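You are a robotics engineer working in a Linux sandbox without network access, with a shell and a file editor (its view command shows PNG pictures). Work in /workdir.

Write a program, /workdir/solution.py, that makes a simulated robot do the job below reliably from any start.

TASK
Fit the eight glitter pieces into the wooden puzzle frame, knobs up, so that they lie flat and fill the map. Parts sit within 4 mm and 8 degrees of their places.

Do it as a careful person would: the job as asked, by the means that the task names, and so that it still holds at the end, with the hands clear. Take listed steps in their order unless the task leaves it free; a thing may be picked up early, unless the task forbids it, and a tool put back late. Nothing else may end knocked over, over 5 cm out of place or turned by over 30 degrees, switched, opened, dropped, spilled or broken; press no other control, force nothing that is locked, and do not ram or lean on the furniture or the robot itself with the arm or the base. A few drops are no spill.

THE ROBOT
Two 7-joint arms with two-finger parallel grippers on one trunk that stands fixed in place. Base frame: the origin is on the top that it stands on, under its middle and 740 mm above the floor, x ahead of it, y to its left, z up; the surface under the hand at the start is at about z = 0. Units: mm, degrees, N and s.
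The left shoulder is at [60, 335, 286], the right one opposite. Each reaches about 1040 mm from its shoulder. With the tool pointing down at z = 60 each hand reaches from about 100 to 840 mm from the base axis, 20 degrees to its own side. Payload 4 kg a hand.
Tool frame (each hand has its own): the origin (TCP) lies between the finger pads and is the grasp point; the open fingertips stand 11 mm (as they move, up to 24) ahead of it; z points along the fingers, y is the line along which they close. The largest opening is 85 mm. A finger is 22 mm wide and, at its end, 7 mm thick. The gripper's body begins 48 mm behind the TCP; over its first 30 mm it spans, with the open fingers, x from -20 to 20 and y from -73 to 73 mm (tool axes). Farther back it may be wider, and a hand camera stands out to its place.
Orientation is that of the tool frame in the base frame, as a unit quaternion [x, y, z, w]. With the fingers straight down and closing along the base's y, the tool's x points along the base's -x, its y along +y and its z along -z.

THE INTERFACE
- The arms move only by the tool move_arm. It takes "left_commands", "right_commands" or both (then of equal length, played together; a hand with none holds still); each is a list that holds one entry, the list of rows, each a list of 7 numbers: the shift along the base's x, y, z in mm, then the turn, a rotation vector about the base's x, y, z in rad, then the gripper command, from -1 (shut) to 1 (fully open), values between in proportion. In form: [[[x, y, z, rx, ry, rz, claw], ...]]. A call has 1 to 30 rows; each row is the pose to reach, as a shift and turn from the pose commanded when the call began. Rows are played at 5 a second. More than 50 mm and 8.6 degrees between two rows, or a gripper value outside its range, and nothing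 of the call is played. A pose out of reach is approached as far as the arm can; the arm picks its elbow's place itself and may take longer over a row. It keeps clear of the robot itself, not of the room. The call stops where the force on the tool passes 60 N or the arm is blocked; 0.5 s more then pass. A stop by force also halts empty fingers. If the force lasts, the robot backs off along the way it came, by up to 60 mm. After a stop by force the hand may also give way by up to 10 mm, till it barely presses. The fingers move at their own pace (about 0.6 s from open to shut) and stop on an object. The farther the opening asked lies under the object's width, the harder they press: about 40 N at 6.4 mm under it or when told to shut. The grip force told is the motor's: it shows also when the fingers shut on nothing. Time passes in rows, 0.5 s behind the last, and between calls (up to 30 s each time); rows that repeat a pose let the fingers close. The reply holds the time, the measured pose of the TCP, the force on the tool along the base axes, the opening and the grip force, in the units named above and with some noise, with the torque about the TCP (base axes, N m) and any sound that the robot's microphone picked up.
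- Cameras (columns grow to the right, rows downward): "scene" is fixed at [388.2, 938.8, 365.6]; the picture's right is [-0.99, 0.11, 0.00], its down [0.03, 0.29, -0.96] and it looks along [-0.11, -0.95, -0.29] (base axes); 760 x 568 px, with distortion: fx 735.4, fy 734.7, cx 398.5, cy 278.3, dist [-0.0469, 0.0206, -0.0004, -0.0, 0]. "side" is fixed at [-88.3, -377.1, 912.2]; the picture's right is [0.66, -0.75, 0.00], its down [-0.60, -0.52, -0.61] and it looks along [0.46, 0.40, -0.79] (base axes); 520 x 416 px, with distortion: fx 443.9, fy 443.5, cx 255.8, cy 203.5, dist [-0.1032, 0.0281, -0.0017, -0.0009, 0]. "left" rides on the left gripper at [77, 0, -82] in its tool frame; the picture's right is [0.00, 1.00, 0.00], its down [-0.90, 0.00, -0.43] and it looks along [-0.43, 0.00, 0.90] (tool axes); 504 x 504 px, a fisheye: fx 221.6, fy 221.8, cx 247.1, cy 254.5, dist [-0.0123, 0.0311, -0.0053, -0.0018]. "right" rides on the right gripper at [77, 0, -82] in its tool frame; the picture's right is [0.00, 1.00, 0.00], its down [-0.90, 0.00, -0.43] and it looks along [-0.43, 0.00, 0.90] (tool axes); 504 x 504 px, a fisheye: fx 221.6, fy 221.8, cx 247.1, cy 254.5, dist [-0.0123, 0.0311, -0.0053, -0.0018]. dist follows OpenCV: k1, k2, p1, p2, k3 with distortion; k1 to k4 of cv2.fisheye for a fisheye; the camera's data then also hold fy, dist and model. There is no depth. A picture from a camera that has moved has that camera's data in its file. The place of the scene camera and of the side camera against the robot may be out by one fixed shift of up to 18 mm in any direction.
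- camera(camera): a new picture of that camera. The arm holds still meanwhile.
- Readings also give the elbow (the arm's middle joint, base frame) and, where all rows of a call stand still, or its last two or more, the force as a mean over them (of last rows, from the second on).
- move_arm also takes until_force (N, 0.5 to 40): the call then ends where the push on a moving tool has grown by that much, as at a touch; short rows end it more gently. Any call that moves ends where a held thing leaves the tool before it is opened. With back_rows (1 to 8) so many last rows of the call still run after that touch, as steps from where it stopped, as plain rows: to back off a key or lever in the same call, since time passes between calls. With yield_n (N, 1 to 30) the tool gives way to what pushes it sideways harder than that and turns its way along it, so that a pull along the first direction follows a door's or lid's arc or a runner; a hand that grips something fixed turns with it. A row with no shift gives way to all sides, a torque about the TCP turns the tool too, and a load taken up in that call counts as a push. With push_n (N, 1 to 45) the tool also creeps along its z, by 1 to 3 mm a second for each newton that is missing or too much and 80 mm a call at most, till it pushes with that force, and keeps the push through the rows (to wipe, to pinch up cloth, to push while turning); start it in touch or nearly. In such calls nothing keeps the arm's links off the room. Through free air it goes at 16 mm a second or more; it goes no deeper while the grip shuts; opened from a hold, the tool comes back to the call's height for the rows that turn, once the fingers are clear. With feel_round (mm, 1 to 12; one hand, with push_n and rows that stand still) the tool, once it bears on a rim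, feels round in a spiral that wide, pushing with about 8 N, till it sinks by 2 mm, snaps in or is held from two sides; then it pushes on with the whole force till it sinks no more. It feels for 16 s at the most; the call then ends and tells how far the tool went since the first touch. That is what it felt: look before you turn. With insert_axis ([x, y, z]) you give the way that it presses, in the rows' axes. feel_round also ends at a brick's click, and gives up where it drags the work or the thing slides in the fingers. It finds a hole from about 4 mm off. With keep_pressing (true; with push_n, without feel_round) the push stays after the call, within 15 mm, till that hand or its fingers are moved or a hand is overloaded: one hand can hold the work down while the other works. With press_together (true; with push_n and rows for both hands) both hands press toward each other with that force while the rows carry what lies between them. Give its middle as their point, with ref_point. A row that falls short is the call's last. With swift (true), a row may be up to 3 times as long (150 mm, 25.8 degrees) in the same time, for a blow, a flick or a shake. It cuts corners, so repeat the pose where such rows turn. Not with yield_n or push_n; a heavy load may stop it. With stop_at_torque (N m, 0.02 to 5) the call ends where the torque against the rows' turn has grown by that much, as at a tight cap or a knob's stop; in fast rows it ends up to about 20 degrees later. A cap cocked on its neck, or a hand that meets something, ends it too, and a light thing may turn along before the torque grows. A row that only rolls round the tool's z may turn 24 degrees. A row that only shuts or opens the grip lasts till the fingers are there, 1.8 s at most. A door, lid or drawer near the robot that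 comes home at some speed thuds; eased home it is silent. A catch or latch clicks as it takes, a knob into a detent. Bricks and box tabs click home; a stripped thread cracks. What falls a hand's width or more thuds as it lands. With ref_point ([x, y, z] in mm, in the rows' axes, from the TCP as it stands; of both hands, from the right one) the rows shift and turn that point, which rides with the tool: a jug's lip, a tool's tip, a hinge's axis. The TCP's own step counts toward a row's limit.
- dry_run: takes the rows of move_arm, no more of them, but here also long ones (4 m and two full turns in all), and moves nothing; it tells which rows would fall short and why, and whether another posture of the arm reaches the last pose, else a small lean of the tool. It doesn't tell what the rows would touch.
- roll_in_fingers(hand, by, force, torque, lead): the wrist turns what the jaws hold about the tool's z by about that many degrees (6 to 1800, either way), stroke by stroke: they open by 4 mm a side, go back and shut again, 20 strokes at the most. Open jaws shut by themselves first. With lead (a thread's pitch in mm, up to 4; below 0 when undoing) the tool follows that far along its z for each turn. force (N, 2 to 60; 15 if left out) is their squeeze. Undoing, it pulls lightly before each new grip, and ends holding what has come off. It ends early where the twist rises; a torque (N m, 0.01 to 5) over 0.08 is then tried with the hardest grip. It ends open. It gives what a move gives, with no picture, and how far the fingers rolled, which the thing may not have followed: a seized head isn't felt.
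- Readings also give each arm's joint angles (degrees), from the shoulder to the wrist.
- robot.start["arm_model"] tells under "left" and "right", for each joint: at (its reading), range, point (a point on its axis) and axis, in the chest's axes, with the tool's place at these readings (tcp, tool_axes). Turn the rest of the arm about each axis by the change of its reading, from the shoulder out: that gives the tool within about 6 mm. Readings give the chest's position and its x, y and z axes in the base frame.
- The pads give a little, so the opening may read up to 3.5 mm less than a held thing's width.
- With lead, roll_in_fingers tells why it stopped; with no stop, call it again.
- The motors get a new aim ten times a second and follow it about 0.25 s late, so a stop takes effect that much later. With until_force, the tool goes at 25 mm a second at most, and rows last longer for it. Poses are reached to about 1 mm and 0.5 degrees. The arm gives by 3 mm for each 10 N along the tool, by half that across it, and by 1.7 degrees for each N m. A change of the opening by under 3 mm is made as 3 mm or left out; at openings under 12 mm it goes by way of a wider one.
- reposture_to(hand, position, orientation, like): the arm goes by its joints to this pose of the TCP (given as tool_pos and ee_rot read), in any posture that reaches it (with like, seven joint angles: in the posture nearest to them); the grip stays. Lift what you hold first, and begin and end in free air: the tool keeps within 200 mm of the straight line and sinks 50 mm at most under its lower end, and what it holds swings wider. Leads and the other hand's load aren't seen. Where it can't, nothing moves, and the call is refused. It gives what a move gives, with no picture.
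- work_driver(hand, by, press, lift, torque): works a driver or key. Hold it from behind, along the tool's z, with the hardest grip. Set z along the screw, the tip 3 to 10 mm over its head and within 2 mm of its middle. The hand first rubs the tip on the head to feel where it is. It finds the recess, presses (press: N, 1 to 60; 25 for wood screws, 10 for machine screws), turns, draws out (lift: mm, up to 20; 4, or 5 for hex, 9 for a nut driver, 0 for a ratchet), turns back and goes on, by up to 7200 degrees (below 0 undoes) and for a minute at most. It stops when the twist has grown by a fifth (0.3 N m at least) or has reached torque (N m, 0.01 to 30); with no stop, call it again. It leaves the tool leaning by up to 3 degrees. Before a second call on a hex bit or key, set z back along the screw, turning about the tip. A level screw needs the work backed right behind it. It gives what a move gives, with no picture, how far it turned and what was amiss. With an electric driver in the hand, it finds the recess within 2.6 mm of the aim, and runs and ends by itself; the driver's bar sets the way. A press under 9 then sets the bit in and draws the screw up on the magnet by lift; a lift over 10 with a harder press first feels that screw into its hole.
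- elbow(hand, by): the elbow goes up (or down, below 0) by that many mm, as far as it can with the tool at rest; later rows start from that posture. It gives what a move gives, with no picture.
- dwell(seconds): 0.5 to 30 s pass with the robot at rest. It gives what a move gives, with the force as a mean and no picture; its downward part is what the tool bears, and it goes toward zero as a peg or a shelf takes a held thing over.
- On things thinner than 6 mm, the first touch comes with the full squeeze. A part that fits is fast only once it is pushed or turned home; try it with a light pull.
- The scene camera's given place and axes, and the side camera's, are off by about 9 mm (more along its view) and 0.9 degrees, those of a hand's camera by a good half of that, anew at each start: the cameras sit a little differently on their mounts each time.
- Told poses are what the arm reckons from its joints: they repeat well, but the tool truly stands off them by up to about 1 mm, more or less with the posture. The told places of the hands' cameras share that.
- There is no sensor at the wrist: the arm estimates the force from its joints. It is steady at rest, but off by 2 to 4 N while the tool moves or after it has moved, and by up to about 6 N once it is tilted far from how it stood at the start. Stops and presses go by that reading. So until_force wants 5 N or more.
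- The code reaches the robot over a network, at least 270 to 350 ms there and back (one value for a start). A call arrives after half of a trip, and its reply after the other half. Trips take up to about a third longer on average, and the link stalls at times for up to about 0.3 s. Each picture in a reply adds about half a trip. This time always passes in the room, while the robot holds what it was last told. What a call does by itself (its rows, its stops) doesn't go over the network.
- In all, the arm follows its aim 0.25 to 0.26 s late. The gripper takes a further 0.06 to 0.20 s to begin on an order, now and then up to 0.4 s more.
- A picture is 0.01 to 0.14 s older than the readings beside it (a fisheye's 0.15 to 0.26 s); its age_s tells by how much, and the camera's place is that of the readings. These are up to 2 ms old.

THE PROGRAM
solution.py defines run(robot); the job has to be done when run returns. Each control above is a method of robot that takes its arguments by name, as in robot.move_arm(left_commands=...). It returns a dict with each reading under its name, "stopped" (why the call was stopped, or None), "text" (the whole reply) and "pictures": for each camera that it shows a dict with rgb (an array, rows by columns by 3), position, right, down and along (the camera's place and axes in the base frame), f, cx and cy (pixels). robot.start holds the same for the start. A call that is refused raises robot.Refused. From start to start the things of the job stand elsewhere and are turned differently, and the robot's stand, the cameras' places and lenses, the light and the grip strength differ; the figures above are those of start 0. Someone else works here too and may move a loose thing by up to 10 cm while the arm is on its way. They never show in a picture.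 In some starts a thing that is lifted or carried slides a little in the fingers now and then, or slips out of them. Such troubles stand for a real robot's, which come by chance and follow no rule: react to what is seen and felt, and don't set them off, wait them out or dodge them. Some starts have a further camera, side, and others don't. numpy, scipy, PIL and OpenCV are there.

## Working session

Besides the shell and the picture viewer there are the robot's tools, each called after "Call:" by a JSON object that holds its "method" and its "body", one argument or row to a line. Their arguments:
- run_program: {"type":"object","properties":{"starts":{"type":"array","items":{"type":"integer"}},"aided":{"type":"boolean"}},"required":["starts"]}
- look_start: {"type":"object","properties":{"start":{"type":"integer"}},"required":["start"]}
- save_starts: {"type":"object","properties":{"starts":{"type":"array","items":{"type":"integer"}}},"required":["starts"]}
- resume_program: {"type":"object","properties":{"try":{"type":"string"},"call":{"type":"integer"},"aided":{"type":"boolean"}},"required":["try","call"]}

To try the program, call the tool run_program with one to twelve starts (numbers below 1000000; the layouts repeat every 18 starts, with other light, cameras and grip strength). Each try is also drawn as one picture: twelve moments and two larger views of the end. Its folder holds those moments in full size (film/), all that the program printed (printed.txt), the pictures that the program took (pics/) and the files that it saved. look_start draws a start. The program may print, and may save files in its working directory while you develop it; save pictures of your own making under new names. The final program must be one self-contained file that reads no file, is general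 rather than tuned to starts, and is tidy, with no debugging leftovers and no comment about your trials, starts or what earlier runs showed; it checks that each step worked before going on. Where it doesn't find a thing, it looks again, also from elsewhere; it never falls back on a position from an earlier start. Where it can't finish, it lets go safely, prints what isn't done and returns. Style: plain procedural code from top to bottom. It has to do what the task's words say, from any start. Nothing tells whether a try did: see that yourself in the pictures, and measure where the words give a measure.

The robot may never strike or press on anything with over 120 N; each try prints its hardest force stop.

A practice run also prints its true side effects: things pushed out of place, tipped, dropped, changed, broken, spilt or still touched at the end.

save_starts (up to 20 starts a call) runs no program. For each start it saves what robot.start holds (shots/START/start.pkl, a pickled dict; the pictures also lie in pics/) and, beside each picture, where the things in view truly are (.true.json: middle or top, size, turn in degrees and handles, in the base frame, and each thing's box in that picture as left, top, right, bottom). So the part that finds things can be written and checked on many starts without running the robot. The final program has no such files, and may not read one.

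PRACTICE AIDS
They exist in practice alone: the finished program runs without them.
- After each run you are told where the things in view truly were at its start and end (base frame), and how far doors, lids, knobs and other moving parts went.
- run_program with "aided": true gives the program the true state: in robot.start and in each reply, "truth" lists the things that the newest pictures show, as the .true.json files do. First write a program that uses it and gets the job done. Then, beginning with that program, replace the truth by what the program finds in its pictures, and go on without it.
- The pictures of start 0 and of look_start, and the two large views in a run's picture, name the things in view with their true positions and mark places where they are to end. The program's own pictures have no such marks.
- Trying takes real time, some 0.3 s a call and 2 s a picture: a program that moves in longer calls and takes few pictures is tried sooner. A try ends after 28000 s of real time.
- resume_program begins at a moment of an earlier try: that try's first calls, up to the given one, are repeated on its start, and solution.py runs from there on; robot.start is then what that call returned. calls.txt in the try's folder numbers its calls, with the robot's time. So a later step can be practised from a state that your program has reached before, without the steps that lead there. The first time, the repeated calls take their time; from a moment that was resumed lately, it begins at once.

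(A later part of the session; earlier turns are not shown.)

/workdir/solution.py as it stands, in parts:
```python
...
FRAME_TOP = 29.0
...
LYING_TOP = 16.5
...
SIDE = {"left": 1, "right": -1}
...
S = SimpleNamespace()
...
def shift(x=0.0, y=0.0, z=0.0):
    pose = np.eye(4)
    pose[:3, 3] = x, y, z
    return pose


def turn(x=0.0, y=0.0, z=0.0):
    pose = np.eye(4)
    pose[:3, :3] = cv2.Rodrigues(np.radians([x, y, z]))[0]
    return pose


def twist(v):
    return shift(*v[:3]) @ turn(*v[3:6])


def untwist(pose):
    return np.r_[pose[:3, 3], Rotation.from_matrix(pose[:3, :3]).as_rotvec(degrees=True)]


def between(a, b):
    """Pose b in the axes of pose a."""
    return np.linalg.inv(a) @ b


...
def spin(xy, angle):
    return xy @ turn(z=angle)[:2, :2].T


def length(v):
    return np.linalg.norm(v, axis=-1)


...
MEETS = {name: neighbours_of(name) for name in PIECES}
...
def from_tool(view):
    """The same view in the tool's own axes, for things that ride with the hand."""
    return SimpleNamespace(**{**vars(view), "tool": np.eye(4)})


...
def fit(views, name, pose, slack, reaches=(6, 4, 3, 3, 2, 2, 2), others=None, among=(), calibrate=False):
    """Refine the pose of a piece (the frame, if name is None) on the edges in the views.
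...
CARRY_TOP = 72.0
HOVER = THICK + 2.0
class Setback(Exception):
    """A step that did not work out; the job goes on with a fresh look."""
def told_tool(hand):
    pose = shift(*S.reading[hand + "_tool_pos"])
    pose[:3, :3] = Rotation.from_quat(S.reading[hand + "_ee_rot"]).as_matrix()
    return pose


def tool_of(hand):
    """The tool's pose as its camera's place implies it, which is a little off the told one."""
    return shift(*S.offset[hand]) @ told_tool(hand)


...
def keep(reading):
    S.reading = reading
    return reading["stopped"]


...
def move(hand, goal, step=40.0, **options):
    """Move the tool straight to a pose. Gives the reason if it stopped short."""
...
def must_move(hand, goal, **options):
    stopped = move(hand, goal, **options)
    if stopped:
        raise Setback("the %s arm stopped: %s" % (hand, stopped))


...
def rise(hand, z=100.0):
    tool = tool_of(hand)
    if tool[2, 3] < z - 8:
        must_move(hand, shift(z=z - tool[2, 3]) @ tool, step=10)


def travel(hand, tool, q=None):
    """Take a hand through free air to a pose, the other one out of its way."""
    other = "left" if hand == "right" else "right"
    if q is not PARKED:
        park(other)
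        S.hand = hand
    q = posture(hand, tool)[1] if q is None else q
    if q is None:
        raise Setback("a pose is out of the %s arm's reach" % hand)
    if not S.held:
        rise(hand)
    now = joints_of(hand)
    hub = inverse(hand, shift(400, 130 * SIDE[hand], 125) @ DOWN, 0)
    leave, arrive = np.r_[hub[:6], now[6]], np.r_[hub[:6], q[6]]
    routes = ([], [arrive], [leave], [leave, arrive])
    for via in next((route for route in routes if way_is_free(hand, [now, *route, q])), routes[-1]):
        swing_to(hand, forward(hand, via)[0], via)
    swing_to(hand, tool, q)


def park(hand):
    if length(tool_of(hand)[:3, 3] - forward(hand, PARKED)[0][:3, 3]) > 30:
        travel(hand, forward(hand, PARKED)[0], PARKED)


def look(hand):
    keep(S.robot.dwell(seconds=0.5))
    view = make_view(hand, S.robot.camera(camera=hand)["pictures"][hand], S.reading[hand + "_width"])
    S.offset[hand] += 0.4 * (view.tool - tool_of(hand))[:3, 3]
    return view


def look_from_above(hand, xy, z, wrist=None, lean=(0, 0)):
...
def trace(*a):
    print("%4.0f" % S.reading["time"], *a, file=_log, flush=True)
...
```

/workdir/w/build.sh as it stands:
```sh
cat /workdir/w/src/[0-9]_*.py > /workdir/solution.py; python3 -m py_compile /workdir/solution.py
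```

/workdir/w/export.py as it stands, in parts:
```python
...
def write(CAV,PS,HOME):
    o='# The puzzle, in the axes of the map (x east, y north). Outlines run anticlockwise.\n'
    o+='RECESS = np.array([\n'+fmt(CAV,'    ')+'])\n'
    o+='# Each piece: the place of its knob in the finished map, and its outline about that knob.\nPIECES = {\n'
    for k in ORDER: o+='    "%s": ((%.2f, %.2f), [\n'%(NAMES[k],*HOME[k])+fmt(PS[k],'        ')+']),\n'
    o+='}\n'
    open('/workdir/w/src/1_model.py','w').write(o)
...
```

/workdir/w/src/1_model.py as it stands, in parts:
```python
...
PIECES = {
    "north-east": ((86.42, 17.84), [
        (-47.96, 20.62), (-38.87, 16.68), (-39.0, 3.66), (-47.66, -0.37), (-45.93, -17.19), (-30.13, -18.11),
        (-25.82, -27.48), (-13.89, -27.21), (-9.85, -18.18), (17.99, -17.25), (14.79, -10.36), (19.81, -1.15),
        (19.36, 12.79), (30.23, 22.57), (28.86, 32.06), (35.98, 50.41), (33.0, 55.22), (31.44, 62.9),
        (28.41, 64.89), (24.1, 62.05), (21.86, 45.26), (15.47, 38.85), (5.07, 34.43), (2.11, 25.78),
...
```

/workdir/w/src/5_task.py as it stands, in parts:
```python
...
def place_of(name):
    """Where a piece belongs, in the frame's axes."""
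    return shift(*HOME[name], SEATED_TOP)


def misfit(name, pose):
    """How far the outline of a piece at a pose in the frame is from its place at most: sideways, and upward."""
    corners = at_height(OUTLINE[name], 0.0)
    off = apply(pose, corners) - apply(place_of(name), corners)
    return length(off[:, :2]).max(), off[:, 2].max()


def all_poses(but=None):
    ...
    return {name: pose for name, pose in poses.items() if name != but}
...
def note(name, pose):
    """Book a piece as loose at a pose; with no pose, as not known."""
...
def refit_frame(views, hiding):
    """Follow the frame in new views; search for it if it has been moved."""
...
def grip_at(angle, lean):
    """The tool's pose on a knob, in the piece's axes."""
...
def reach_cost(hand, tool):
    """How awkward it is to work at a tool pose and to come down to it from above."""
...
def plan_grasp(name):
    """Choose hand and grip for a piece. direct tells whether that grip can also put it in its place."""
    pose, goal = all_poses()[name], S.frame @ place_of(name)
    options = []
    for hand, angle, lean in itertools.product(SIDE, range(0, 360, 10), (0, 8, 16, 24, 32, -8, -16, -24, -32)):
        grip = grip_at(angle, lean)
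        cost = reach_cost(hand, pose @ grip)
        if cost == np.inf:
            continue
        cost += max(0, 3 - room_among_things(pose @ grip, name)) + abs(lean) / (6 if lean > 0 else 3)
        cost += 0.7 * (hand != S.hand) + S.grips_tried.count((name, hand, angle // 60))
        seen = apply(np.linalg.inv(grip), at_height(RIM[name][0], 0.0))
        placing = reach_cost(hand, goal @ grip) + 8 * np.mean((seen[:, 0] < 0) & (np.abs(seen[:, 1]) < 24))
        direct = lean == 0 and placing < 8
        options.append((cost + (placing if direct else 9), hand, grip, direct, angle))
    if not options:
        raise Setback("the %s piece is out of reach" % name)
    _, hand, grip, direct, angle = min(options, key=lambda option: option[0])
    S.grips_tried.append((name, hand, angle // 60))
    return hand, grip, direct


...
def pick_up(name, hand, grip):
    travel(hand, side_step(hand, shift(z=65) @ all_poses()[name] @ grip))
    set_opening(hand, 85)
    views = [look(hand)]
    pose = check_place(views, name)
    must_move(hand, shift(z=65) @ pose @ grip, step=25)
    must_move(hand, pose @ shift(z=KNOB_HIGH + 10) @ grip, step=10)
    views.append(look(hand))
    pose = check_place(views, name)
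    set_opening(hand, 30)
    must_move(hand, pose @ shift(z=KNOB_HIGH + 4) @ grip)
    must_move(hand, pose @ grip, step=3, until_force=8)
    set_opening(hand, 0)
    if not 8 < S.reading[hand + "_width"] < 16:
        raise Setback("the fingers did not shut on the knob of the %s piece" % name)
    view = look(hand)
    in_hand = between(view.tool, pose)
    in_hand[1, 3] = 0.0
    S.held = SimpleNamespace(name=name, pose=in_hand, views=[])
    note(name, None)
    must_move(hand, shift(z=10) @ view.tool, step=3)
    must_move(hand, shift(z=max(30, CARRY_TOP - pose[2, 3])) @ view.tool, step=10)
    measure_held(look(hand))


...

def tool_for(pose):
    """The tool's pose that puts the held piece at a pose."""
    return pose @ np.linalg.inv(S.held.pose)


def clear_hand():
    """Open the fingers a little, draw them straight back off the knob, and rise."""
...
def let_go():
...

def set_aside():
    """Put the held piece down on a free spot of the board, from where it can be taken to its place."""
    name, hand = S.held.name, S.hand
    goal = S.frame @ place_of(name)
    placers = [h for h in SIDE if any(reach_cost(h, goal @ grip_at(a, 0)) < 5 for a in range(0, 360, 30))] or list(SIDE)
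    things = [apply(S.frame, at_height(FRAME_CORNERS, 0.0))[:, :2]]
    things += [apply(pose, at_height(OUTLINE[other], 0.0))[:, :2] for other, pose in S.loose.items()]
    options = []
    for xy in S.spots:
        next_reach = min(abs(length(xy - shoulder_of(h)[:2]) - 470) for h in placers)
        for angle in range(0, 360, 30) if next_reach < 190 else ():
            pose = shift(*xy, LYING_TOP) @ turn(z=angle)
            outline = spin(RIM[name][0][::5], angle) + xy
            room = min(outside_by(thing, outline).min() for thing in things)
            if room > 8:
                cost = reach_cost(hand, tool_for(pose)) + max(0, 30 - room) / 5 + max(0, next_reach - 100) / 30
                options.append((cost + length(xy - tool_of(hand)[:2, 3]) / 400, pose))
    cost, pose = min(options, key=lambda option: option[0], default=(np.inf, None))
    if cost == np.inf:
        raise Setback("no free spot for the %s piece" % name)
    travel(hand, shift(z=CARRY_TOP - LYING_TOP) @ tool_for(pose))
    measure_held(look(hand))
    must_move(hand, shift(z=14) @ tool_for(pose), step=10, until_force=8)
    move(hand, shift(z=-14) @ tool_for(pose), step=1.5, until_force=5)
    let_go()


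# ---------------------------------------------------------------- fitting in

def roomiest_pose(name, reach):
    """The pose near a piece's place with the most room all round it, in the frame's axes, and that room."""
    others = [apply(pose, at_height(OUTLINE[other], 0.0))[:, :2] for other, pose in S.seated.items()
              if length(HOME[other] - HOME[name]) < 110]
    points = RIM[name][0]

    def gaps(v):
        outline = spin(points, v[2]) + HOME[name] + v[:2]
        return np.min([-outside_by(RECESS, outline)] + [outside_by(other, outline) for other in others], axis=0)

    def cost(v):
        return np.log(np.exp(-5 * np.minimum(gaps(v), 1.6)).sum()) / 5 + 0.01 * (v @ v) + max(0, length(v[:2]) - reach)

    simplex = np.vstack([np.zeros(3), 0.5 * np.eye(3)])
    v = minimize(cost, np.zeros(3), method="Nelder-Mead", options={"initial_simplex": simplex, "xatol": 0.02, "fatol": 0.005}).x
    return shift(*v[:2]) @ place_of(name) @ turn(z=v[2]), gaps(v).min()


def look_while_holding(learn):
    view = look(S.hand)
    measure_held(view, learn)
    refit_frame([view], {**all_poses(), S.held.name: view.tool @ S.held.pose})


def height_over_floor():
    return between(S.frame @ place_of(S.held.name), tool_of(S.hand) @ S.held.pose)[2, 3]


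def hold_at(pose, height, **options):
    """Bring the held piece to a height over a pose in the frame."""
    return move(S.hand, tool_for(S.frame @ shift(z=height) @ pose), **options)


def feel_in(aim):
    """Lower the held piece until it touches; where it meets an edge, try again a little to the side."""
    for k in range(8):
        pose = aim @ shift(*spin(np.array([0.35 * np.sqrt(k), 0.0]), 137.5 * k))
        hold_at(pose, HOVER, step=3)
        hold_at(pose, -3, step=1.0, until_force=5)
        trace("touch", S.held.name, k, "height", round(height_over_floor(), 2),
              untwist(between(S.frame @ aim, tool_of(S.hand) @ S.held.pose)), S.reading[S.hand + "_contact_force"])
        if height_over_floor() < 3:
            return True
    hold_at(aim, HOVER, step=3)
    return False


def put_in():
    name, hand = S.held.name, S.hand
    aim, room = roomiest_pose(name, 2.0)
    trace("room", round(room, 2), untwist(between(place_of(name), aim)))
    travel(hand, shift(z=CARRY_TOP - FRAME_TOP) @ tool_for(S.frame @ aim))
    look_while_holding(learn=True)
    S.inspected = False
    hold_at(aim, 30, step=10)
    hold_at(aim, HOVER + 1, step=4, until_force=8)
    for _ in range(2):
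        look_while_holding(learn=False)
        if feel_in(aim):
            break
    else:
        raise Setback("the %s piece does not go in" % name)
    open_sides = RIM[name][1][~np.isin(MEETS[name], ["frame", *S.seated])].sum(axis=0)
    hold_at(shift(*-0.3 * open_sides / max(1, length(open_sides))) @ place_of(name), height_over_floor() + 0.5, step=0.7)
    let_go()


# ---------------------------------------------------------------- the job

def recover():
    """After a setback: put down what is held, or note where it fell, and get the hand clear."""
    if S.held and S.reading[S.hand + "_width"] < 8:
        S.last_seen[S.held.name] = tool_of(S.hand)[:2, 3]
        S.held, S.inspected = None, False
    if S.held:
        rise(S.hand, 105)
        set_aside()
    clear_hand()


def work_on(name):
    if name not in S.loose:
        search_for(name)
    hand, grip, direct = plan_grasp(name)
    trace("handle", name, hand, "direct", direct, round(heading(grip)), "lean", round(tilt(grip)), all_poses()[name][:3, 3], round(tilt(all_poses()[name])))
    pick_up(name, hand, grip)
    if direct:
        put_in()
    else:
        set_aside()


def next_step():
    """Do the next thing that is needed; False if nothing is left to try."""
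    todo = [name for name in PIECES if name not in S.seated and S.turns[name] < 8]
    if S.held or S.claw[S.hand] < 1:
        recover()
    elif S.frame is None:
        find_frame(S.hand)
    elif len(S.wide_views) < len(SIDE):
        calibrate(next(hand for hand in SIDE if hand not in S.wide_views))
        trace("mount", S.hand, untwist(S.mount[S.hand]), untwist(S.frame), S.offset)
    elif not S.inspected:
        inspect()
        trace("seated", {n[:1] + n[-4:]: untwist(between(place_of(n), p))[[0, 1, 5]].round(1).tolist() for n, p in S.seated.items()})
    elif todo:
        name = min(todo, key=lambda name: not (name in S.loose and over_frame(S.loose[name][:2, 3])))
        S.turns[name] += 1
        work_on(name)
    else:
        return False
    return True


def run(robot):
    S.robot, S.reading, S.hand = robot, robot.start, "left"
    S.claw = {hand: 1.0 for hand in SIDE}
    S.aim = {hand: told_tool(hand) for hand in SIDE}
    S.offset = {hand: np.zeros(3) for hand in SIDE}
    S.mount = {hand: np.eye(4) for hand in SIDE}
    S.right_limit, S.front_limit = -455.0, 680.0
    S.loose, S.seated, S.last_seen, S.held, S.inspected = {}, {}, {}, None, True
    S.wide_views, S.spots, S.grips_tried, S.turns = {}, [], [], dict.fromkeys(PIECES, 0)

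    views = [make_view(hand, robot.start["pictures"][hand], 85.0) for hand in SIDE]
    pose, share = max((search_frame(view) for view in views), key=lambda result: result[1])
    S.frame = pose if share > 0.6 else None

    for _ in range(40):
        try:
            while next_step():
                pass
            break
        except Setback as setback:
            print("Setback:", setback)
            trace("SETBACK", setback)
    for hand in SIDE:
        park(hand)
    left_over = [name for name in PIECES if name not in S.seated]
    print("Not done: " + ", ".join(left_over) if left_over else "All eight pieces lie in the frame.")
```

```bash
cd /workdir/w && cp src/5_task.py old_5_task_v2.py && python3 - <<'EOF'
import re
p='src/5_task.py'; s=open(p).read()
def rep(a,b):
    global s
    assert s.count(a)==1,(s.count(a),a)
    s=s.replace(a,b)
def block(start,end,new):
    global s
    i=s.index(start); j=s.index(end,i)
    s=s[:i]+new+s[j:]
block("    view = look(hand)\n    in_hand = between(view.tool, pose)","def tool_for(pose):",'''    tool = tool_of(hand)
    in_hand = between(tool, pose)
    in_hand[1, 3] = 0.0
    S.held = SimpleNamespace(name=name, pose=in_hand, origin=pose, setbacks=0)
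    note(name, None)
    must_move(hand, shift(z=10) @ tool, step=3)
    must_move(hand, shift(z=max(30, CARRY_TOP - pose[2, 3])) @ tool, step=10)
    measure_held(look(hand))


def fingers_empty():
    return S.reading[S.hand + "_width"] < 8


def check_grip():
    if fingers_empty():
        raise Setback("the %s piece slipped out of the fingers" % S.held.name)


def measure_held(view):
    """Follow how the piece sits in the fingers. Its height and tilt stay as at the pick-up, unless it has slid."""
    check_grip()
    held, views = S.held, [from_tool(view)]
    (pose, share), (slid, slid_share) = (
        max((fit(views, held.name, held.pose, slack, wide + (3, 3, 2, 2)) for wide in ((), (8, 6, 5, 4))),
            key=lambda result: result[1])
        for slack in ([1, 1, 0.1, 0.15, 0.15, 1.5], [3, 3, 4, 6, 6, 4]))
    trace("   held %.2f %.2f" % (share, slid_share), untwist(between(held.pose, pose)), untwist(between(held.pose, slid)), view.opening)
    if max(share, slid_share) < 0.5:
        raise Setback("the %s piece can't be made out in the fingers" % held.name)
    if share < slid_share - 0.2:
        trace("SLID")
    change = untwist(between(held.pose, slid if share < slid_share - 0.2 else pose))
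    held.pose = held.pose @ twist(change if length(change) > 0.6 else 0.6 * change)


''')
block("def set_aside():","    things = [apply",'''def put_down(pose):
    move(S.hand, shift(z=-14) @ tool_for(pose), step=2, until_force=5)
    let_go()


def free_spot():
    """A pose on the board for the held piece, from which it can be taken to its place; else the one it came from."""
    name, hand = S.held.name, S.hand
    goal = S.frame @ place_of(name)
    placers = [h for h in SIDE if any(reach_cost(h, goal @ grip_at(a, 0)) < 5 for a in range(0, 360, 30))] or list(SIDE)
''')
rep("    options = []\n    for xy in S.spots:","    options = [(100.0, S.held.origin)]\n    for xy in S.spots:")
block("    cost, pose = min(options, key=lambda option: option[0], default","# ---------------------------------------------------------------- fitting in",'''    return min(options, key=lambda option: option[0])[1]


def set_aside():
    pose = free_spot()
    travel(S.hand, shift(z=max(30, CARRY_TOP - pose[2, 3])) @ tool_for(pose))
    check_grip()
    must_move(S.hand, shift(z=16) @ tool_for(pose), step=5, until_force=8)
    put_down(pose)


''')
block("def look_while_holding(learn):","def height_over_floor",'''def shifted_neighbour(name):
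    """The seated piece that has to be set right before this one can go in, or None."""
    near = {other: misfit(other, pose)[0] for other, pose in S.seated.items() if other in MEETS[name] and S.turns[other] < 4}
    worst = max(near, key=near.get, default=None)
    if worst and near[worst] > 1.0 and roomiest_pose(name)[1] < (0.45 if name in S.jammed else 0.1):
        return worst
    return None


def look_while_holding():
    view = look(S.hand)
    measure_held(view)
    refit_frame([view], {**all_poses(), S.held.name: view.tool @ S.held.pose})


''')
rep("def roomiest_pose(name, reach):","def roomiest_pose(name):")
rep("max(0, length(v[:2]) - reach)","max(0, length(v[:2]) - 2)")
block("def hold_at(pose, height","    open_sides =",'''def hold_at(pose, height, **options):
    """Bring the held piece to a height over a pose in the frame."""
    move(S.hand, tool_for(S.frame @ shift(z=height) @ pose), **options)
    check_grip()


def feel_round():
    """Let the arm feel in a small spiral for the gap under the held piece."""
    rows = [[0.0] * 6 + [S.claw[S.hand]]] * 2
    keep(S.robot.move_arm(**{S.hand + "_commands": [rows]}, push_n=6, feel_round=2.5))
    S.aim[S.hand] = told_tool(S.hand)
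    check_grip()


def feel_in(aim):
    """Lower the held piece until it touches; where it meets an edge, look again and try a little to the side."""
    for k in range(18):
        spread = 0.28 * np.sqrt(k)
        pose = aim @ shift(*spin(np.array([spread, 0.0]), 137.5 * k)) @ turn(z=0.5 * spread * np.sin(2 * k))
        if k % 3 == 0:
            hold_at(pose, HOVER + 1, step=4, until_force=None if k else 8)
            look_while_holding()
        hold_at(pose, HOVER, step=3)
        hold_at(pose, -3, step=1.0, until_force=5)
        trace("touch", S.held.name, k, "height", round(height_over_floor(), 2),
              untwist(between(S.frame @ aim, tool_of(S.hand) @ S.held.pose)), S.reading[S.hand + "_contact_force"])
        if height_over_floor() > 3 and k in (11, 17):
            feel_round()
            trace("felt", untwist(between(S.frame @ aim, tool_of(S.hand) @ S.held.pose)), S.reading["stopped"])
        if height_over_floor() < 3:
            return True
    return False


def put_in():
    name, hand = S.held.name, S.hand
    aim, room = roomiest_pose(name)
    trace("room", round(room, 2), untwist(between(place_of(name), aim)))
    travel(hand, shift(z=CARRY_TOP - FRAME_TOP) @ tool_for(S.frame @ aim))
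    look_while_holding()
    S.inspected = False
    hold_at(aim, 30, step=10)
    if not feel_in(aim):
        S.jammed.add(name)
        raise Setback("the %s piece does not go in" % name)
''')
rep('''            hold_at(pose, HOVER + 1, step=4, until_force=None if k else 8)
''','''            hold_at(pose, HOVER + 1, step=4, **({} if k else {"until_force": 8}))
''')
block("def recover():","def work_on(name):",'''def recover():
    """After a setback: put down what is held, or note where it fell, and get the hand clear."""
    keep(S.robot.dwell(seconds=0.5))
    if S.held and fingers_empty():
        S.last_seen[S.held.name] = tool_of(S.hand)[:2, 3]
        S.held, S.inspected = None, False
    if not S.held:
        clear_hand()
        return
    S.held.setbacks += 1
    if S.held.setbacks < 4:
        rise(S.hand, 105)
        set_aside()
    else:
        pose = tool_of(S.hand) @ S.held.pose
        put_down(shift(z=LYING_TOP - pose[2, 3]) @ pose)
        S.inspected = False


''')
rep('''        S.turns[name] += 1
        work_on(name)
    else:
        return False
    return True
''','''        neighbour = shifted_neighbour(name)
        if neighbour:
            trace("RESEAT", neighbour, "for", name)
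            name = neighbour
            note(name, all_poses()[name])
        S.turns[name] += 1
        work_on(name)
    else:
        return False
    return True


def withdraw():
    if S.held or S.claw[S.hand] < 1:
        recover()
    for hand in SIDE:
        park(hand)


def persist(step, patience):
    """Repeat a step for as long as it has something to do, through so many setbacks."""
    for _ in range(patience):
        try:
            while step():
                pass
            return
        except Setback as setback:
            print("Setback:", setback)
            trace("SETBACK", setback)
''')
block("    for _ in range(40):","    left_over =",'''    persist(next_step, 40)
    persist(withdraw, 6)
''')
rep("S.wide_views, S.spots, S.grips_tried, S.turns = {}, [], [], dict.fromkeys(PIECES, 0)","S.wide_views, S.spots, S.grips_tried, S.jammed, S.turns = {}, [], [], set(), dict.fromkeys(PIECES, 0)")
open(p,'w').write(s)
EOF
sh build.sh; python3 -m pyflakes /workdir/solution.py 2>&1 | head; grep -n '^    "' src/1_model.py | cut -c1-60
```

```text
python3.13: No module named pyflakes
16:    "north-east": ((86.42, 17.84), [
23:    "south-east": ((61.95, -30.40), [
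28:    "lakes": ((8.18, 34.94), [
33:    "gulf": ((12.08, -42.78), [
38:    "northern plains": ((-43.08, 22.43), [
42:    "southern plains": ((-43.75, -28.25), [
47:    "north-west": ((-95.79, 40.05), [
51:    "south-west": ((-95.23, -9.06), [
```

Call:
{"method": "run_program", "body": {
  "starts": [18,19,20,21,22,23,24,25,26,27,28,29]
}}

```text
start 18: the program ran to its end; ended at 831 s after 408 calls; force stops 0; side effects: none; picture: runs/010_start18/film.png
truly, at the start (base frame, mm): puzzle frame middle [250.0, 19.0, 17.0], turned 10.0 degrees; puzzle piece middle [232.0, -313.0, 21.0], turned -85.0 degrees; puzzle piece middle [496.0, 51.0, 21.0], turned 18.0 degrees; puzzle piece middle [296.0, 387.0, 21.0], turned -8.0 degrees; puzzle piece middle [511.0, -74.0, 21.0], turned -151.0 degrees; puzzle piece middle [308.0, -190.0, 21.0], turned -117.0 degrees; puzzle piece middle [467.0, 405.0, 21.0], turned -94.0 degrees; puzzle piece middle [352.0, 246.0, 21.0], turned -61.0 degrees; puzzle piece middle [507.0, -297.0, 21.0], turned -177.0 degrees; work board middle [386.0, 37.0, 4.0], turned -93.0 degrees
truly, at the end (base frame, mm): puzzle frame middle [250.0, 19.0, 17.0], turned 10.0 degrees; puzzle piece middle [153.0, 38.0, 32.0], turned 10.0 degrees; puzzle piece middle [160.0, -14.0, 32.0], turned 11.0 degrees; puzzle piece middle [203.0, 40.0, 33.0], turned 11.0 degrees; puzzle piece middle [214.0, -18.0, 33.0], turned 10.0 degrees; puzzle piece middle [256.0, 52.0, 34.0], turned 11.0 degrees; puzzle piece middle [265.0, -15.0, 34.0], turned 10.0 degrees; puzzle piece middle [323.0, 69.0, 35.0], turned 10.0 degrees; puzzle piece middle [325.0, -5.0, 35.0], turned 10.0 degrees
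Setback: the left arm stopped: stopped (left hand): the held thing left the tool; the commanded pose is now the measured one
All eight pieces lie in the frame.

start 19: the program ran to its end; ended at 726 s after 344 calls; force stops 0; side effects: none; picture: runs/010_start19/film.png
truly, at the start (base frame, mm): puzzle frame middle [347.0, -58.0, 19.0], turned -90.0 degrees; puzzle piece middle [259.0, -463.0, 21.0], turned 138.0 degrees; puzzle piece middle [509.0, 126.0, 21.0], turned 9.0 degrees; puzzle piece middle [322.0, 331.0, 21.0], turned 46.0 degrees; puzzle piece middle [464.0, -287.0, 21.0], turned 2.0 degrees; puzzle piece middle [223.0, -337.0, 21.0], turned -102.0 degrees; puzzle piece middle [499.0, 365.0, 19.0], turned -7.0 degrees; puzzle piece middle [200.0, 242.0, 19.0], turned 28.0 degrees; puzzle piece middle [504.0, -431.0, 21.0], turned -27.0 degrees; work board middle [390.0, -58.0, 4.0], turned -90.0 degrees
truly, at the end (base frame, mm): puzzle frame middle [347.0, -58.0, 19.0], turned -90.0 degrees; puzzle piece middle [383.0, 34.0, 35.0], turned -90.0 degrees; puzzle piece middle [330.0, 36.0, 35.0], turned -91.0 degrees; puzzle piece middle [376.0, -15.0, 35.0], turned -90.0 degrees; puzzle piece middle [317.0, -17.0, 35.0], turned -90.0 degrees; puzzle piece middle [379.0, -69.0, 35.0], turned -90.0 degrees; puzzle piece middle [312.0, -66.0, 35.0], turned -90.0 degrees; puzzle piece middle [384.0, -139.0, 35.0], turned -90.0 degrees; puzzle piece middle [310.0, -127.0, 35.0], turned -91.0 degrees
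All eight pieces lie in the frame.

start 20: the program ran to its end; ended at 906 s after 433 calls; force stops 0; side effects: none; picture: runs/010_start20/film.png
truly, at the start (base frame, mm): puzzle frame middle [214.0, -131.0, 18.0], turned 84.0 degrees; puzzle piece middle [254.0, -524.0, 21.0], turned -170.0 degrees; puzzle piece middle [443.0, 110.0, 21.0], turned 166.0 degrees; puzzle piece middle [260.0, 161.0, 21.0], turned -50.0 degrees; puzzle piece middle [412.0, -21.0, 21.0], turned -169.0 degrees; puzzle piece middle [211.0, -421.0, 21.0], turned 109.0 degrees; puzzle piece middle [336.0, 289.0, 21.0], turned 26.0 degrees; puzzle piece middle [115.0, 100.0, 18.0], turned 27.0 degrees; puzzle piece middle [349.0, -513.0, 21.0], turned -153.0 degrees; work board middle [326.0, -120.0, 4.0], turned -87.0 degrees
truly, at the end (base frame, mm): puzzle frame middle [214.0, -131.0, 18.0], turned 84.0 degrees; puzzle piece middle [168.0, -218.0, 33.0], turned 85.0 degrees; puzzle piece middle [220.0, -226.0, 34.0], turned 84.0 degrees; puzzle piece middle [180.0, -170.0, 33.0], turned 84.0 degrees; puzzle piece middle [239.0, -175.0, 34.0], turned 84.0 degrees; puzzle piece middle [183.0, -116.0, 34.0], turned 84.0 degrees; puzzle piece middle [250.0, -126.0, 35.0], turned 84.0 degrees; puzzle piece middle [185.0, -47.0, 34.0], turned 84.0 degrees; puzzle piece middle [257.0, -65.0, 35.0], turned 84.0 degrees
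Setback: the north-east piece is not where it was
Setback: the right arm stopped: stopped in row 4 (right hand): the held thing left the tool; the commanded pose is now the measured one
Setback: the left arm stopped: stopped (left hand): the held thing left the tool; the commanded pose is now the measured one
All eight pieces lie in the frame.

start 21: the program ran to its end; ended at 1068 s after 511 calls; force stops 0; side effects: none; picture: runs/010_start21/film.png
truly, at the start (base frame, mm): puzzle frame middle [275.0, -168.0, 17.0], turned 81.0 degrees; puzzle piece middle [311.0, -427.0, 21.0], turned -44.0 degrees; puzzle piece middle [540.0, 45.0, 21.0], turned -153.0 degrees; puzzle piece middle [246.0, 298.0, 21.0], turned 66.0 degrees; puzzle piece middle [526.0, -310.0, 21.0], turned 82.0 degrees; puzzle piece middle [210.0, -419.0, 20.0], turned 68.0 degrees; puzzle piece middle [448.0, 281.0, 21.0], turned -143.0 degrees; puzzle piece middle [212.0, 117.0, 19.0], turned 22.0 degrees; puzzle piece middle [491.0, -507.0, 21.0], turned 163.0 degrees; work board middle [396.0, -104.0, 4.0], turned -91.0 degrees
truly, at the end (base frame, mm): puzzle frame middle [275.0, -168.0, 17.0], turned 81.0 degrees; puzzle piece middle [225.0, -254.0, 33.0], turned 81.0 degrees; puzzle piece middle [277.0, -264.0, 34.0], turned 81.0 degrees; puzzle piece middle [240.0, -206.0, 33.0], turned 80.0 degrees; puzzle piece middle [298.0, -214.0, 34.0], turned 81.0 degrees; puzzle piece middle [246.0, -152.0, 33.0], turned 81.0 degrees; puzzle piece middle [311.0, -165.0, 35.0], turned 81.0 degrees; puzzle piece middle [251.0, -83.0, 33.0], turned 81.0 degrees; puzzle piece middle [323.0, -105.0, 35.0], turned 81.0 degrees
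Setback: the right arm stopped: stopped (right hand): the held thing left the tool; the commanded pose is now the measured one
Setback: the right arm can't get there: it found no way there; nothing moved
Setback: the left arm stopped: stopped in row 5 (left hand): the held thing left the tool; the commanded pose is now the measured one
Setback: the left arm stopped: stopped in row 5 (left hand): the held thing left the tool; the commanded pose is now the measured one
All eight pieces lie in the frame.

start 22: the program ran to its end; ended at 1515 s after 540 calls; force stops 0; side effects: none; picture: runs/010_start22/film.png
truly, at the start (base frame, mm): puzzle frame middle [246.0, -20.0, 19.0], turned -106.0 degrees; puzzle piece middle [151.0, -409.0, 18.0], turned -148.0 degrees; puzzle piece middle [484.0, 118.0, 21.0], turned 31.0 degrees; puzzle piece middle [293.0, 228.0, 21.0], turned 177.0 degrees; puzzle piece middle [463.0, -146.0, 21.0], turned 108.0 degrees; puzzle piece middle [45.0, -175.0, 13.0], turned 96.0 degrees; puzzle piece middle [457.0, 321.0, 21.0], turned 125.0 degrees; puzzle piece middle [138.0, 212.0, 18.0], turned 87.0 degrees; puzzle piece middle [457.0, -474.0, 21.0], turned 145.0 degrees; work board middle [342.0, -74.0, 4.0], turned -89.0 degrees
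truly, at the end (base frame, mm): puzzle frame middle [246.0, -20.0, 19.0], turned -106.0 degrees; puzzle piece middle [306.0, 59.0, 35.0], turned -106.0 degrees; puzzle piece middle [255.0, 76.0, 35.0], turned -107.0 degrees; puzzle piece middle [285.0, 14.0, 35.0], turned -106.0 degrees; puzzle piece middle [228.0, 28.0, 35.0], turned -106.0 degrees; puzzle piece middle [45.0, -175.0, 13.0], turned 96.0 degrees; puzzle piece middle [209.0, -18.0, 35.0], turned -105.0 degrees; puzzle piece middle [259.0, -107.0, 35.0], turned -106.0 degrees; puzzle piece middle [191.0, -76.0, 35.0], turned -106.0 degrees
Setback: the lakes piece is not to be seen
Setback: the lakes piece is not to be seen
Setback: the lakes piece is not to be seen
Setback: the lakes piece is not to be seen
Setback: the lakes piece is not to be seen
Setback: the lakes piece is not to be seen
Setback: the lakes piece is not to be seen
Setback: the lakes piece is not to be seen
Not done: lakes

start 23: the program ran to its end; ended at 1016 s after 459 calls; force stops 0; side effects: none; picture: runs/010_start23/film.png
truly, at the start (base frame, mm): puzzle frame middle [253.0, -137.0, 17.0], turned -180.0 degrees; puzzle piece middle [244.0, -461.0, 21.0], turned -30.0 degrees; puzzle piece middle [469.0, 73.0, 21.0], turned -58.0 degrees; puzzle piece middle [244.0, 241.0, 21.0], turned 0.0 degrees; puzzle piece middle [465.0, -243.0, 21.0], turned -103.0 degrees; puzzle piece middle [194.0, -354.0, 18.0], turned 42.0 degrees; puzzle piece middle [420.0, 309.0, 20.0], turned 177.0 degrees; puzzle piece middle [222.0, 99.0, 21.0], turned -3.0 degrees; puzzle piece middle [527.0, -457.0, 21.0], turned -143.0 degrees; work board middle [378.0, -111.0, 4.0], turned -88.0 degrees
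truly, at the end (base frame, mm): puzzle frame middle [253.0, -137.0, 17.0], turned -180.0 degrees; puzzle piece middle [345.0, -172.0, 35.0], turned -179.0 degrees; puzzle piece middle [346.0, -118.0, 35.0], turned -179.0 degrees; puzzle piece middle [296.0, -166.0, 34.0], turned -179.0 degrees; puzzle piece middle [293.0, -107.0, 34.0], turned -179.0 degrees; puzzle piece middle [241.0, -169.0, 33.0], turned -179.0 degrees; puzzle piece middle [243.0, -102.0, 33.0], turned -179.0 degrees; puzzle piece middle [172.0, -174.0, 33.0], turned -179.0 degrees; puzzle piece middle [183.0, -101.0, 33.0], turned -180.0 degrees
Setback: the south-east piece is not where it was
Setback: the south-east piece is not where it was
All eight pieces lie in the frame.

start 24: the program ran to its end; ended at 873 s after 464 calls; force stops 0; side effects: none; picture: runs/010_start24/film.png
truly, at the start (base frame, mm): puzzle frame middle [281.0, 48.0, 19.0], turned 24.0 degrees; puzzle piece middle [292.0, -245.0, 21.0], turned 17.0 degrees; puzzle piece middle [502.0, 275.0, 21.0], turned 171.0 degrees; puzzle piece middle [252.0, 430.0, 21.0], turned -10.0 degrees; puzzle piece middle [463.0, -181.0, 21.0], turned 5.0 degrees; puzzle piece middle [162.0, -179.0, 17.0], turned 139.0 degrees; puzzle piece middle [492.0, 390.0, 21.0], turned 25.0 degrees; puzzle piece middle [204.0, 291.0, 19.0], turned -37.0 degrees; puzzle piece middle [406.0, -354.0, 21.0], turned 45.0 degrees; work board middle [382.0, 55.0, 4.0], turned -93.0 degrees
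truly, at the end (base frame, mm): puzzle frame middle [282.0, 48.0, 19.0], turned 24.0 degrees; puzzle piece middle [183.0, 42.0, 35.0], turned 23.0 degrees; puzzle piece middle [203.0, -8.0, 35.0], turned 25.0 degrees; puzzle piece middle [232.0, 57.0, 35.0], turned 25.0 degrees; puzzle piece middle [257.0, 3.0, 35.0], turned 25.0 degrees; puzzle piece middle [280.0, 81.0, 35.0], turned 25.0 degrees; puzzle piece middle [305.0, 19.0, 35.0], turned 24.0 degrees; puzzle piece middle [340.0, 115.0, 35.0], turned 25.0 degrees; puzzle piece middle [361.0, 43.0, 35.0], turned 24.0 degrees
Setback: the left arm can't get there: it found no way there; nothing moved
Setback: the left arm stopped: stopped (left hand): the held thing left the tool; the commanded pose is now the measured one
Setback: the left arm stopped: stopped (left hand): the held thing left the tool; the commanded pose is now the measured one
Setback: the south-west piece is not where it was
All eight pieces lie in the frame.

start 25: the program ran to its end; ended at 1278 s after 630 calls; force stops 0; side effects: none; picture: runs/010_start25/film.png
truly, at the start (base frame, mm): puzzle frame middle [214.0, 113.0, 16.0], turned -79.0 degrees; puzzle piece middle [62.0, -153.0, 13.0], turned -98.0 degrees; puzzle piece middle [461.0, 357.0, 21.0], turned 167.0 degrees; puzzle piece middle [242.0, 478.0, 21.0], turned -64.0 degrees; puzzle piece middle [487.0, 183.0, 21.0], turned -77.0 degrees; puzzle piece middle [314.0, -144.0, 21.0], turned -74.0 degrees; puzzle piece middle [395.0, 520.0, 21.0], turned 125.0 degrees; puzzle piece middle [209.0, 360.0, 19.0], turned -65.0 degrees; puzzle piece middle [417.0, -267.0, 21.0], turned -40.0 degrees; work board middle [397.0, 142.0, 4.0],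 turned -89.0 degrees
truly, at the end (base frame, mm): puzzle frame middle [213.0, 113.0, 16.0], turned -79.0 degrees; puzzle piece middle [229.0, 211.0, 33.0], turned -79.0 degrees; puzzle piece middle [177.0, 203.0, 31.0], turned -79.0 degrees; puzzle piece middle [232.0, 160.0, 33.0], turned -79.0 degrees; puzzle piece middle [175.0, 147.0, 31.0], turned -79.0 degrees; puzzle piece middle [246.0, 107.0, 34.0], turned -78.0 degrees; puzzle piece middle [179.0, 97.0, 31.0], turned -79.0 degrees; puzzle piece middle [264.0, 40.0, 35.0], turned -79.0 degrees; puzzle piece middle [189.0, 37.0, 31.0], turned -79.0 degrees
Setback: the fingers did not shut on the knob of the north-east piece
Setback: the right arm stopped: stopped (right hand): the held thing left the tool; the commanded pose is now the measured one
Setback: the left arm stopped: stopped (left hand): the held thing left the tool; the commanded pose is now the measured one
Setback: the left arm stopped: stopped (left hand): the held thing left the tool; the commanded pose is now the measured one
All eight pieces lie in the frame.

start 26: the program ran to its end; ended at 682 s after 352 calls; force stops 0; side effects: none; picture: runs/010_start26/film.png
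truly, at the start (base frame, mm): puzzle frame middle [310.0, 3.0, 17.0], turned -176.0 degrees; puzzle piece middle [212.0, -182.0, 18.0], turned 130.0 degrees; puzzle piece middle [551.0, 240.0, 21.0], turned 163.0 degrees; puzzle piece middle [276.0, 366.0, 21.0], turned 56.0 degrees; puzzle piece middle [538.0, -65.0, 21.0], turned 36.0 degrees; puzzle piece middle [320.0, -215.0, 21.0], turned -102.0 degrees; puzzle piece middle [408.0, 468.0, 17.0], turned -125.0 degrees; puzzle piece middle [270.0, 216.0, 21.0], turned 163.0 degrees; puzzle piece middle [450.0, -230.0, 21.0], turned 144.0 degrees; work board middle [404.0, 18.0, 4.0], turned -92.0 degrees
truly, at the end (base frame, mm): puzzle frame middle [310.0, 3.0, 17.0], turned -176.0 degrees; puzzle piece middle [405.0, -27.0, 35.0], turned -176.0 degrees; puzzle piece middle [403.0, 27.0, 35.0], turned -175.0 degrees; puzzle piece middle [354.0, -23.0, 34.0], turned -176.0 degrees; puzzle piece middle [349.0, 35.0, 34.0], turned -176.0 degrees; puzzle piece middle [300.0, -30.0, 34.0], turned -176.0 degrees; puzzle piece middle [298.0, 37.0, 34.0], turned -176.0 degrees; puzzle piece middle [231.0, -39.0, 33.0], turned -176.0 degrees; puzzle piece middle [238.0, 35.0, 33.0], turned -176.0 degrees
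Setback: the lakes piece is not where it was
All eight pieces lie in the frame.

start 27: the program ran to its end; ended at 915 s after 452 calls; force stops 0; side effects: none; picture: runs/010_start27/film.png
truly, at the start (base frame, mm): puzzle frame middle [335.0, -18.0, 19.0], turned -91.0 degrees; puzzle piece middle [317.0, -373.0, 21.0], turned -82.0 degrees; puzzle piece middle [517.0, 64.0, 21.0], turned 139.0 degrees; puzzle piece middle [268.0, 354.0, 21.0], turned -96.0 degrees; puzzle piece middle [505.0, -111.0, 21.0], turned 152.0 degrees; puzzle piece middle [206.0, -418.0, 21.0], turned 5.0 degrees; puzzle piece middle [380.0, 360.0, 21.0], turned -137.0 degrees; puzzle piece middle [262.0, 235.0, 21.0], turned 64.0 degrees; puzzle piece middle [451.0, -407.0, 21.0], turned 50.0 degrees; work board middle [378.0, -19.0, 4.0], turned -91.0 degrees
truly, at the end (base frame, mm): puzzle frame middle [335.0, -18.0, 19.0], turned -91.0 degrees; puzzle piece middle [372.0, 74.0, 35.0], turned -91.0 degrees; puzzle piece middle [319.0, 76.0, 35.0], turned -91.0 degrees; puzzle piece middle [365.0, 24.0, 35.0], turned -91.0 degrees; puzzle piece middle [306.0, 24.0, 35.0], turned -91.0 degrees; puzzle piece middle [367.0, -30.0, 35.0], turned -91.0 degrees; puzzle piece middle [300.0, -27.0, 35.0], turned -90.0 degrees; puzzle piece middle [371.0, -99.0, 35.0], turned -91.0 degrees; puzzle piece middle [297.0, -87.0, 35.0], turned -91.0 degrees
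Setback: the left arm stopped: stopped in row 5 (left hand): the held thing left the tool; the commanded pose is now the measured one
Setback: the right arm stopped: stopped in row 5 (right hand): the held thing left the tool; the commanded pose is now the measured one
Setback: the right arm stopped: stopped (right hand): the held thing left the tool; the commanded pose is now the measured one
All eight pieces lie in the frame.

start 28: the program ran to its end; ended at 706 s after 355 calls; force stops 0; side effects: none; picture: runs/010_start28/film.png
truly, at the start (base frame, mm): puzzle frame middle [266.0, -46.0, 17.0], turned -161.0 degrees; puzzle piece middle [340.0, -259.0, 21.0], turned -108.0 degrees; puzzle piece middle [502.0, 135.0, 21.0], turned 106.0 degrees; puzzle piece middle [316.0, 368.0, 19.0], turned 166.0 degrees; puzzle piece middle [448.0, -261.0, 21.0], turned -153.0 degrees; puzzle piece middle [230.0, -266.0, 19.0], turned 7.0 degrees; puzzle piece middle [464.0, 242.0, 21.0], turned -1.0 degrees; puzzle piece middle [324.0, 173.0, 21.0], turned -24.0 degrees; puzzle piece middle [485.0, -435.0, 21.0], turned 113.0 degrees; work board middle [413.0, -54.0, 4.0], turned -90.0 degrees
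truly, at the end (base frame, mm): puzzle frame middle [265.0, -47.0, 17.0], turned -161.0 degrees; puzzle piece middle [364.0, -51.0, 35.0], turned -161.0 degrees; puzzle piece middle [348.0, 0.0, 35.0], turned -162.0 degrees; puzzle piece middle [314.0, -61.0, 34.0], turned -161.0 degrees; puzzle piece middle [294.0, -5.0, 34.0], turned -161.0 degrees; puzzle piece middle [264.0, -81.0, 33.0], turned -161.0 degrees; puzzle piece middle [245.0, -16.0, 33.0], turned -161.0 degrees; puzzle piece middle [200.0, -109.0, 32.0], turned -161.0 degrees; puzzle piece middle [187.0, -35.0, 32.0], turned -161.0 degrees
All eight pieces lie in the frame.

start 29: the program ran to its end; ended at 2075 s after 858 calls; force stops 0; side effects: none; picture: runs/010_start29/film.png
truly, at the start (base frame, mm): puzzle frame middle [345.0, 28.0, 19.0], turned -89.0 degrees; puzzle piece middle [317.0, -308.0, 21.0], turned -17.0 degrees; puzzle piece middle [492.0, 246.0, 21.0], turned 143.0 degrees; puzzle piece middle [304.0, 333.0, 21.0], turned 23.0 degrees; puzzle piece middle [525.0, -188.0, 21.0], turned -11.0 degrees; puzzle piece middle [245.0, -189.0, 21.0], turned -159.0 degrees; puzzle piece middle [460.0, 423.0, 21.0], turned -40.0 degrees; puzzle piece middle [184.0, 269.0, 18.0], turned 162.0 degrees; puzzle piece middle [424.0, -367.0, 21.0], turned 51.0 degrees; work board middle [388.0, 29.0, 4.0], turned -89.0 degrees
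truly, at the end (base frame, mm): puzzle frame middle [345.0, 28.0, 19.0], turned -89.0 degrees; puzzle piece middle [317.0, -308.0, 21.0], turned -17.0 degrees; puzzle piece middle [492.0, 246.0, 21.0], turned 143.0 degrees; puzzle piece middle [304.0, 333.0, 21.0], turned 23.0 degrees; puzzle piece middle [525.0, -188.0, 21.0], turned -11.0 degrees; puzzle piece middle [245.0, -189.0, 21.0], turned -159.0 degrees; puzzle piece middle [460.0, 423.0, 21.0], turned -40.0 degrees; puzzle piece middle [184.0, 269.0, 18.0], turned 162.0 degrees; puzzle piece middle [424.0, -367.0, 21.0], turned 51.0 degrees
Setback: the frame is not where it was
Setback: the frame is not where it was
Setback: the frame is not where it was
Setback: the frame is not where it was
Setback: the frame is not where it was
Setback: the frame is not where it was
Setback: the frame is not where it was
Setback: the frame is not where it was
Setback: the frame is not where it was
Setback: the frame is not where it was
Setback: the frame is not where it was
Setback: the frame is not where it was
Setback: the frame is not where it was
Setback: the frame is not where it was
Setback: the frame is not where it was
Setback: the frame is not where it was
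Setback: the frame is not where it was
Setback: the frame is not where it was
Setback: the frame is not where it was
Setback: the frame is not where it was
Setback: the frame is not where it was
Setback: the frame is not where it was
Setback: the frame is not where it was
Setback: the frame is not where it was
Setback: the frame is not where it was
Setback: the frame is not where it was
Setback: the frame is not where it was
Setback: the frame is not where it was
Setback: the frame is not where it was
Setback: the frame is not where it was
Setback: the frame is not where it was
Setback: the frame is not where it was
Setback: the frame is not where it was
Setback: the frame is not where it was
Setback: the frame is not where it was
Setback: the frame is not where it was
Setback: the frame is not where it was
Setback: the frame is not where it was
Setback: the frame is not where it was
Setback: the frame is not where it was
Not done: north-east, south-east, lakes, gulf, northern plains, southern plains, north-west, south-west
```

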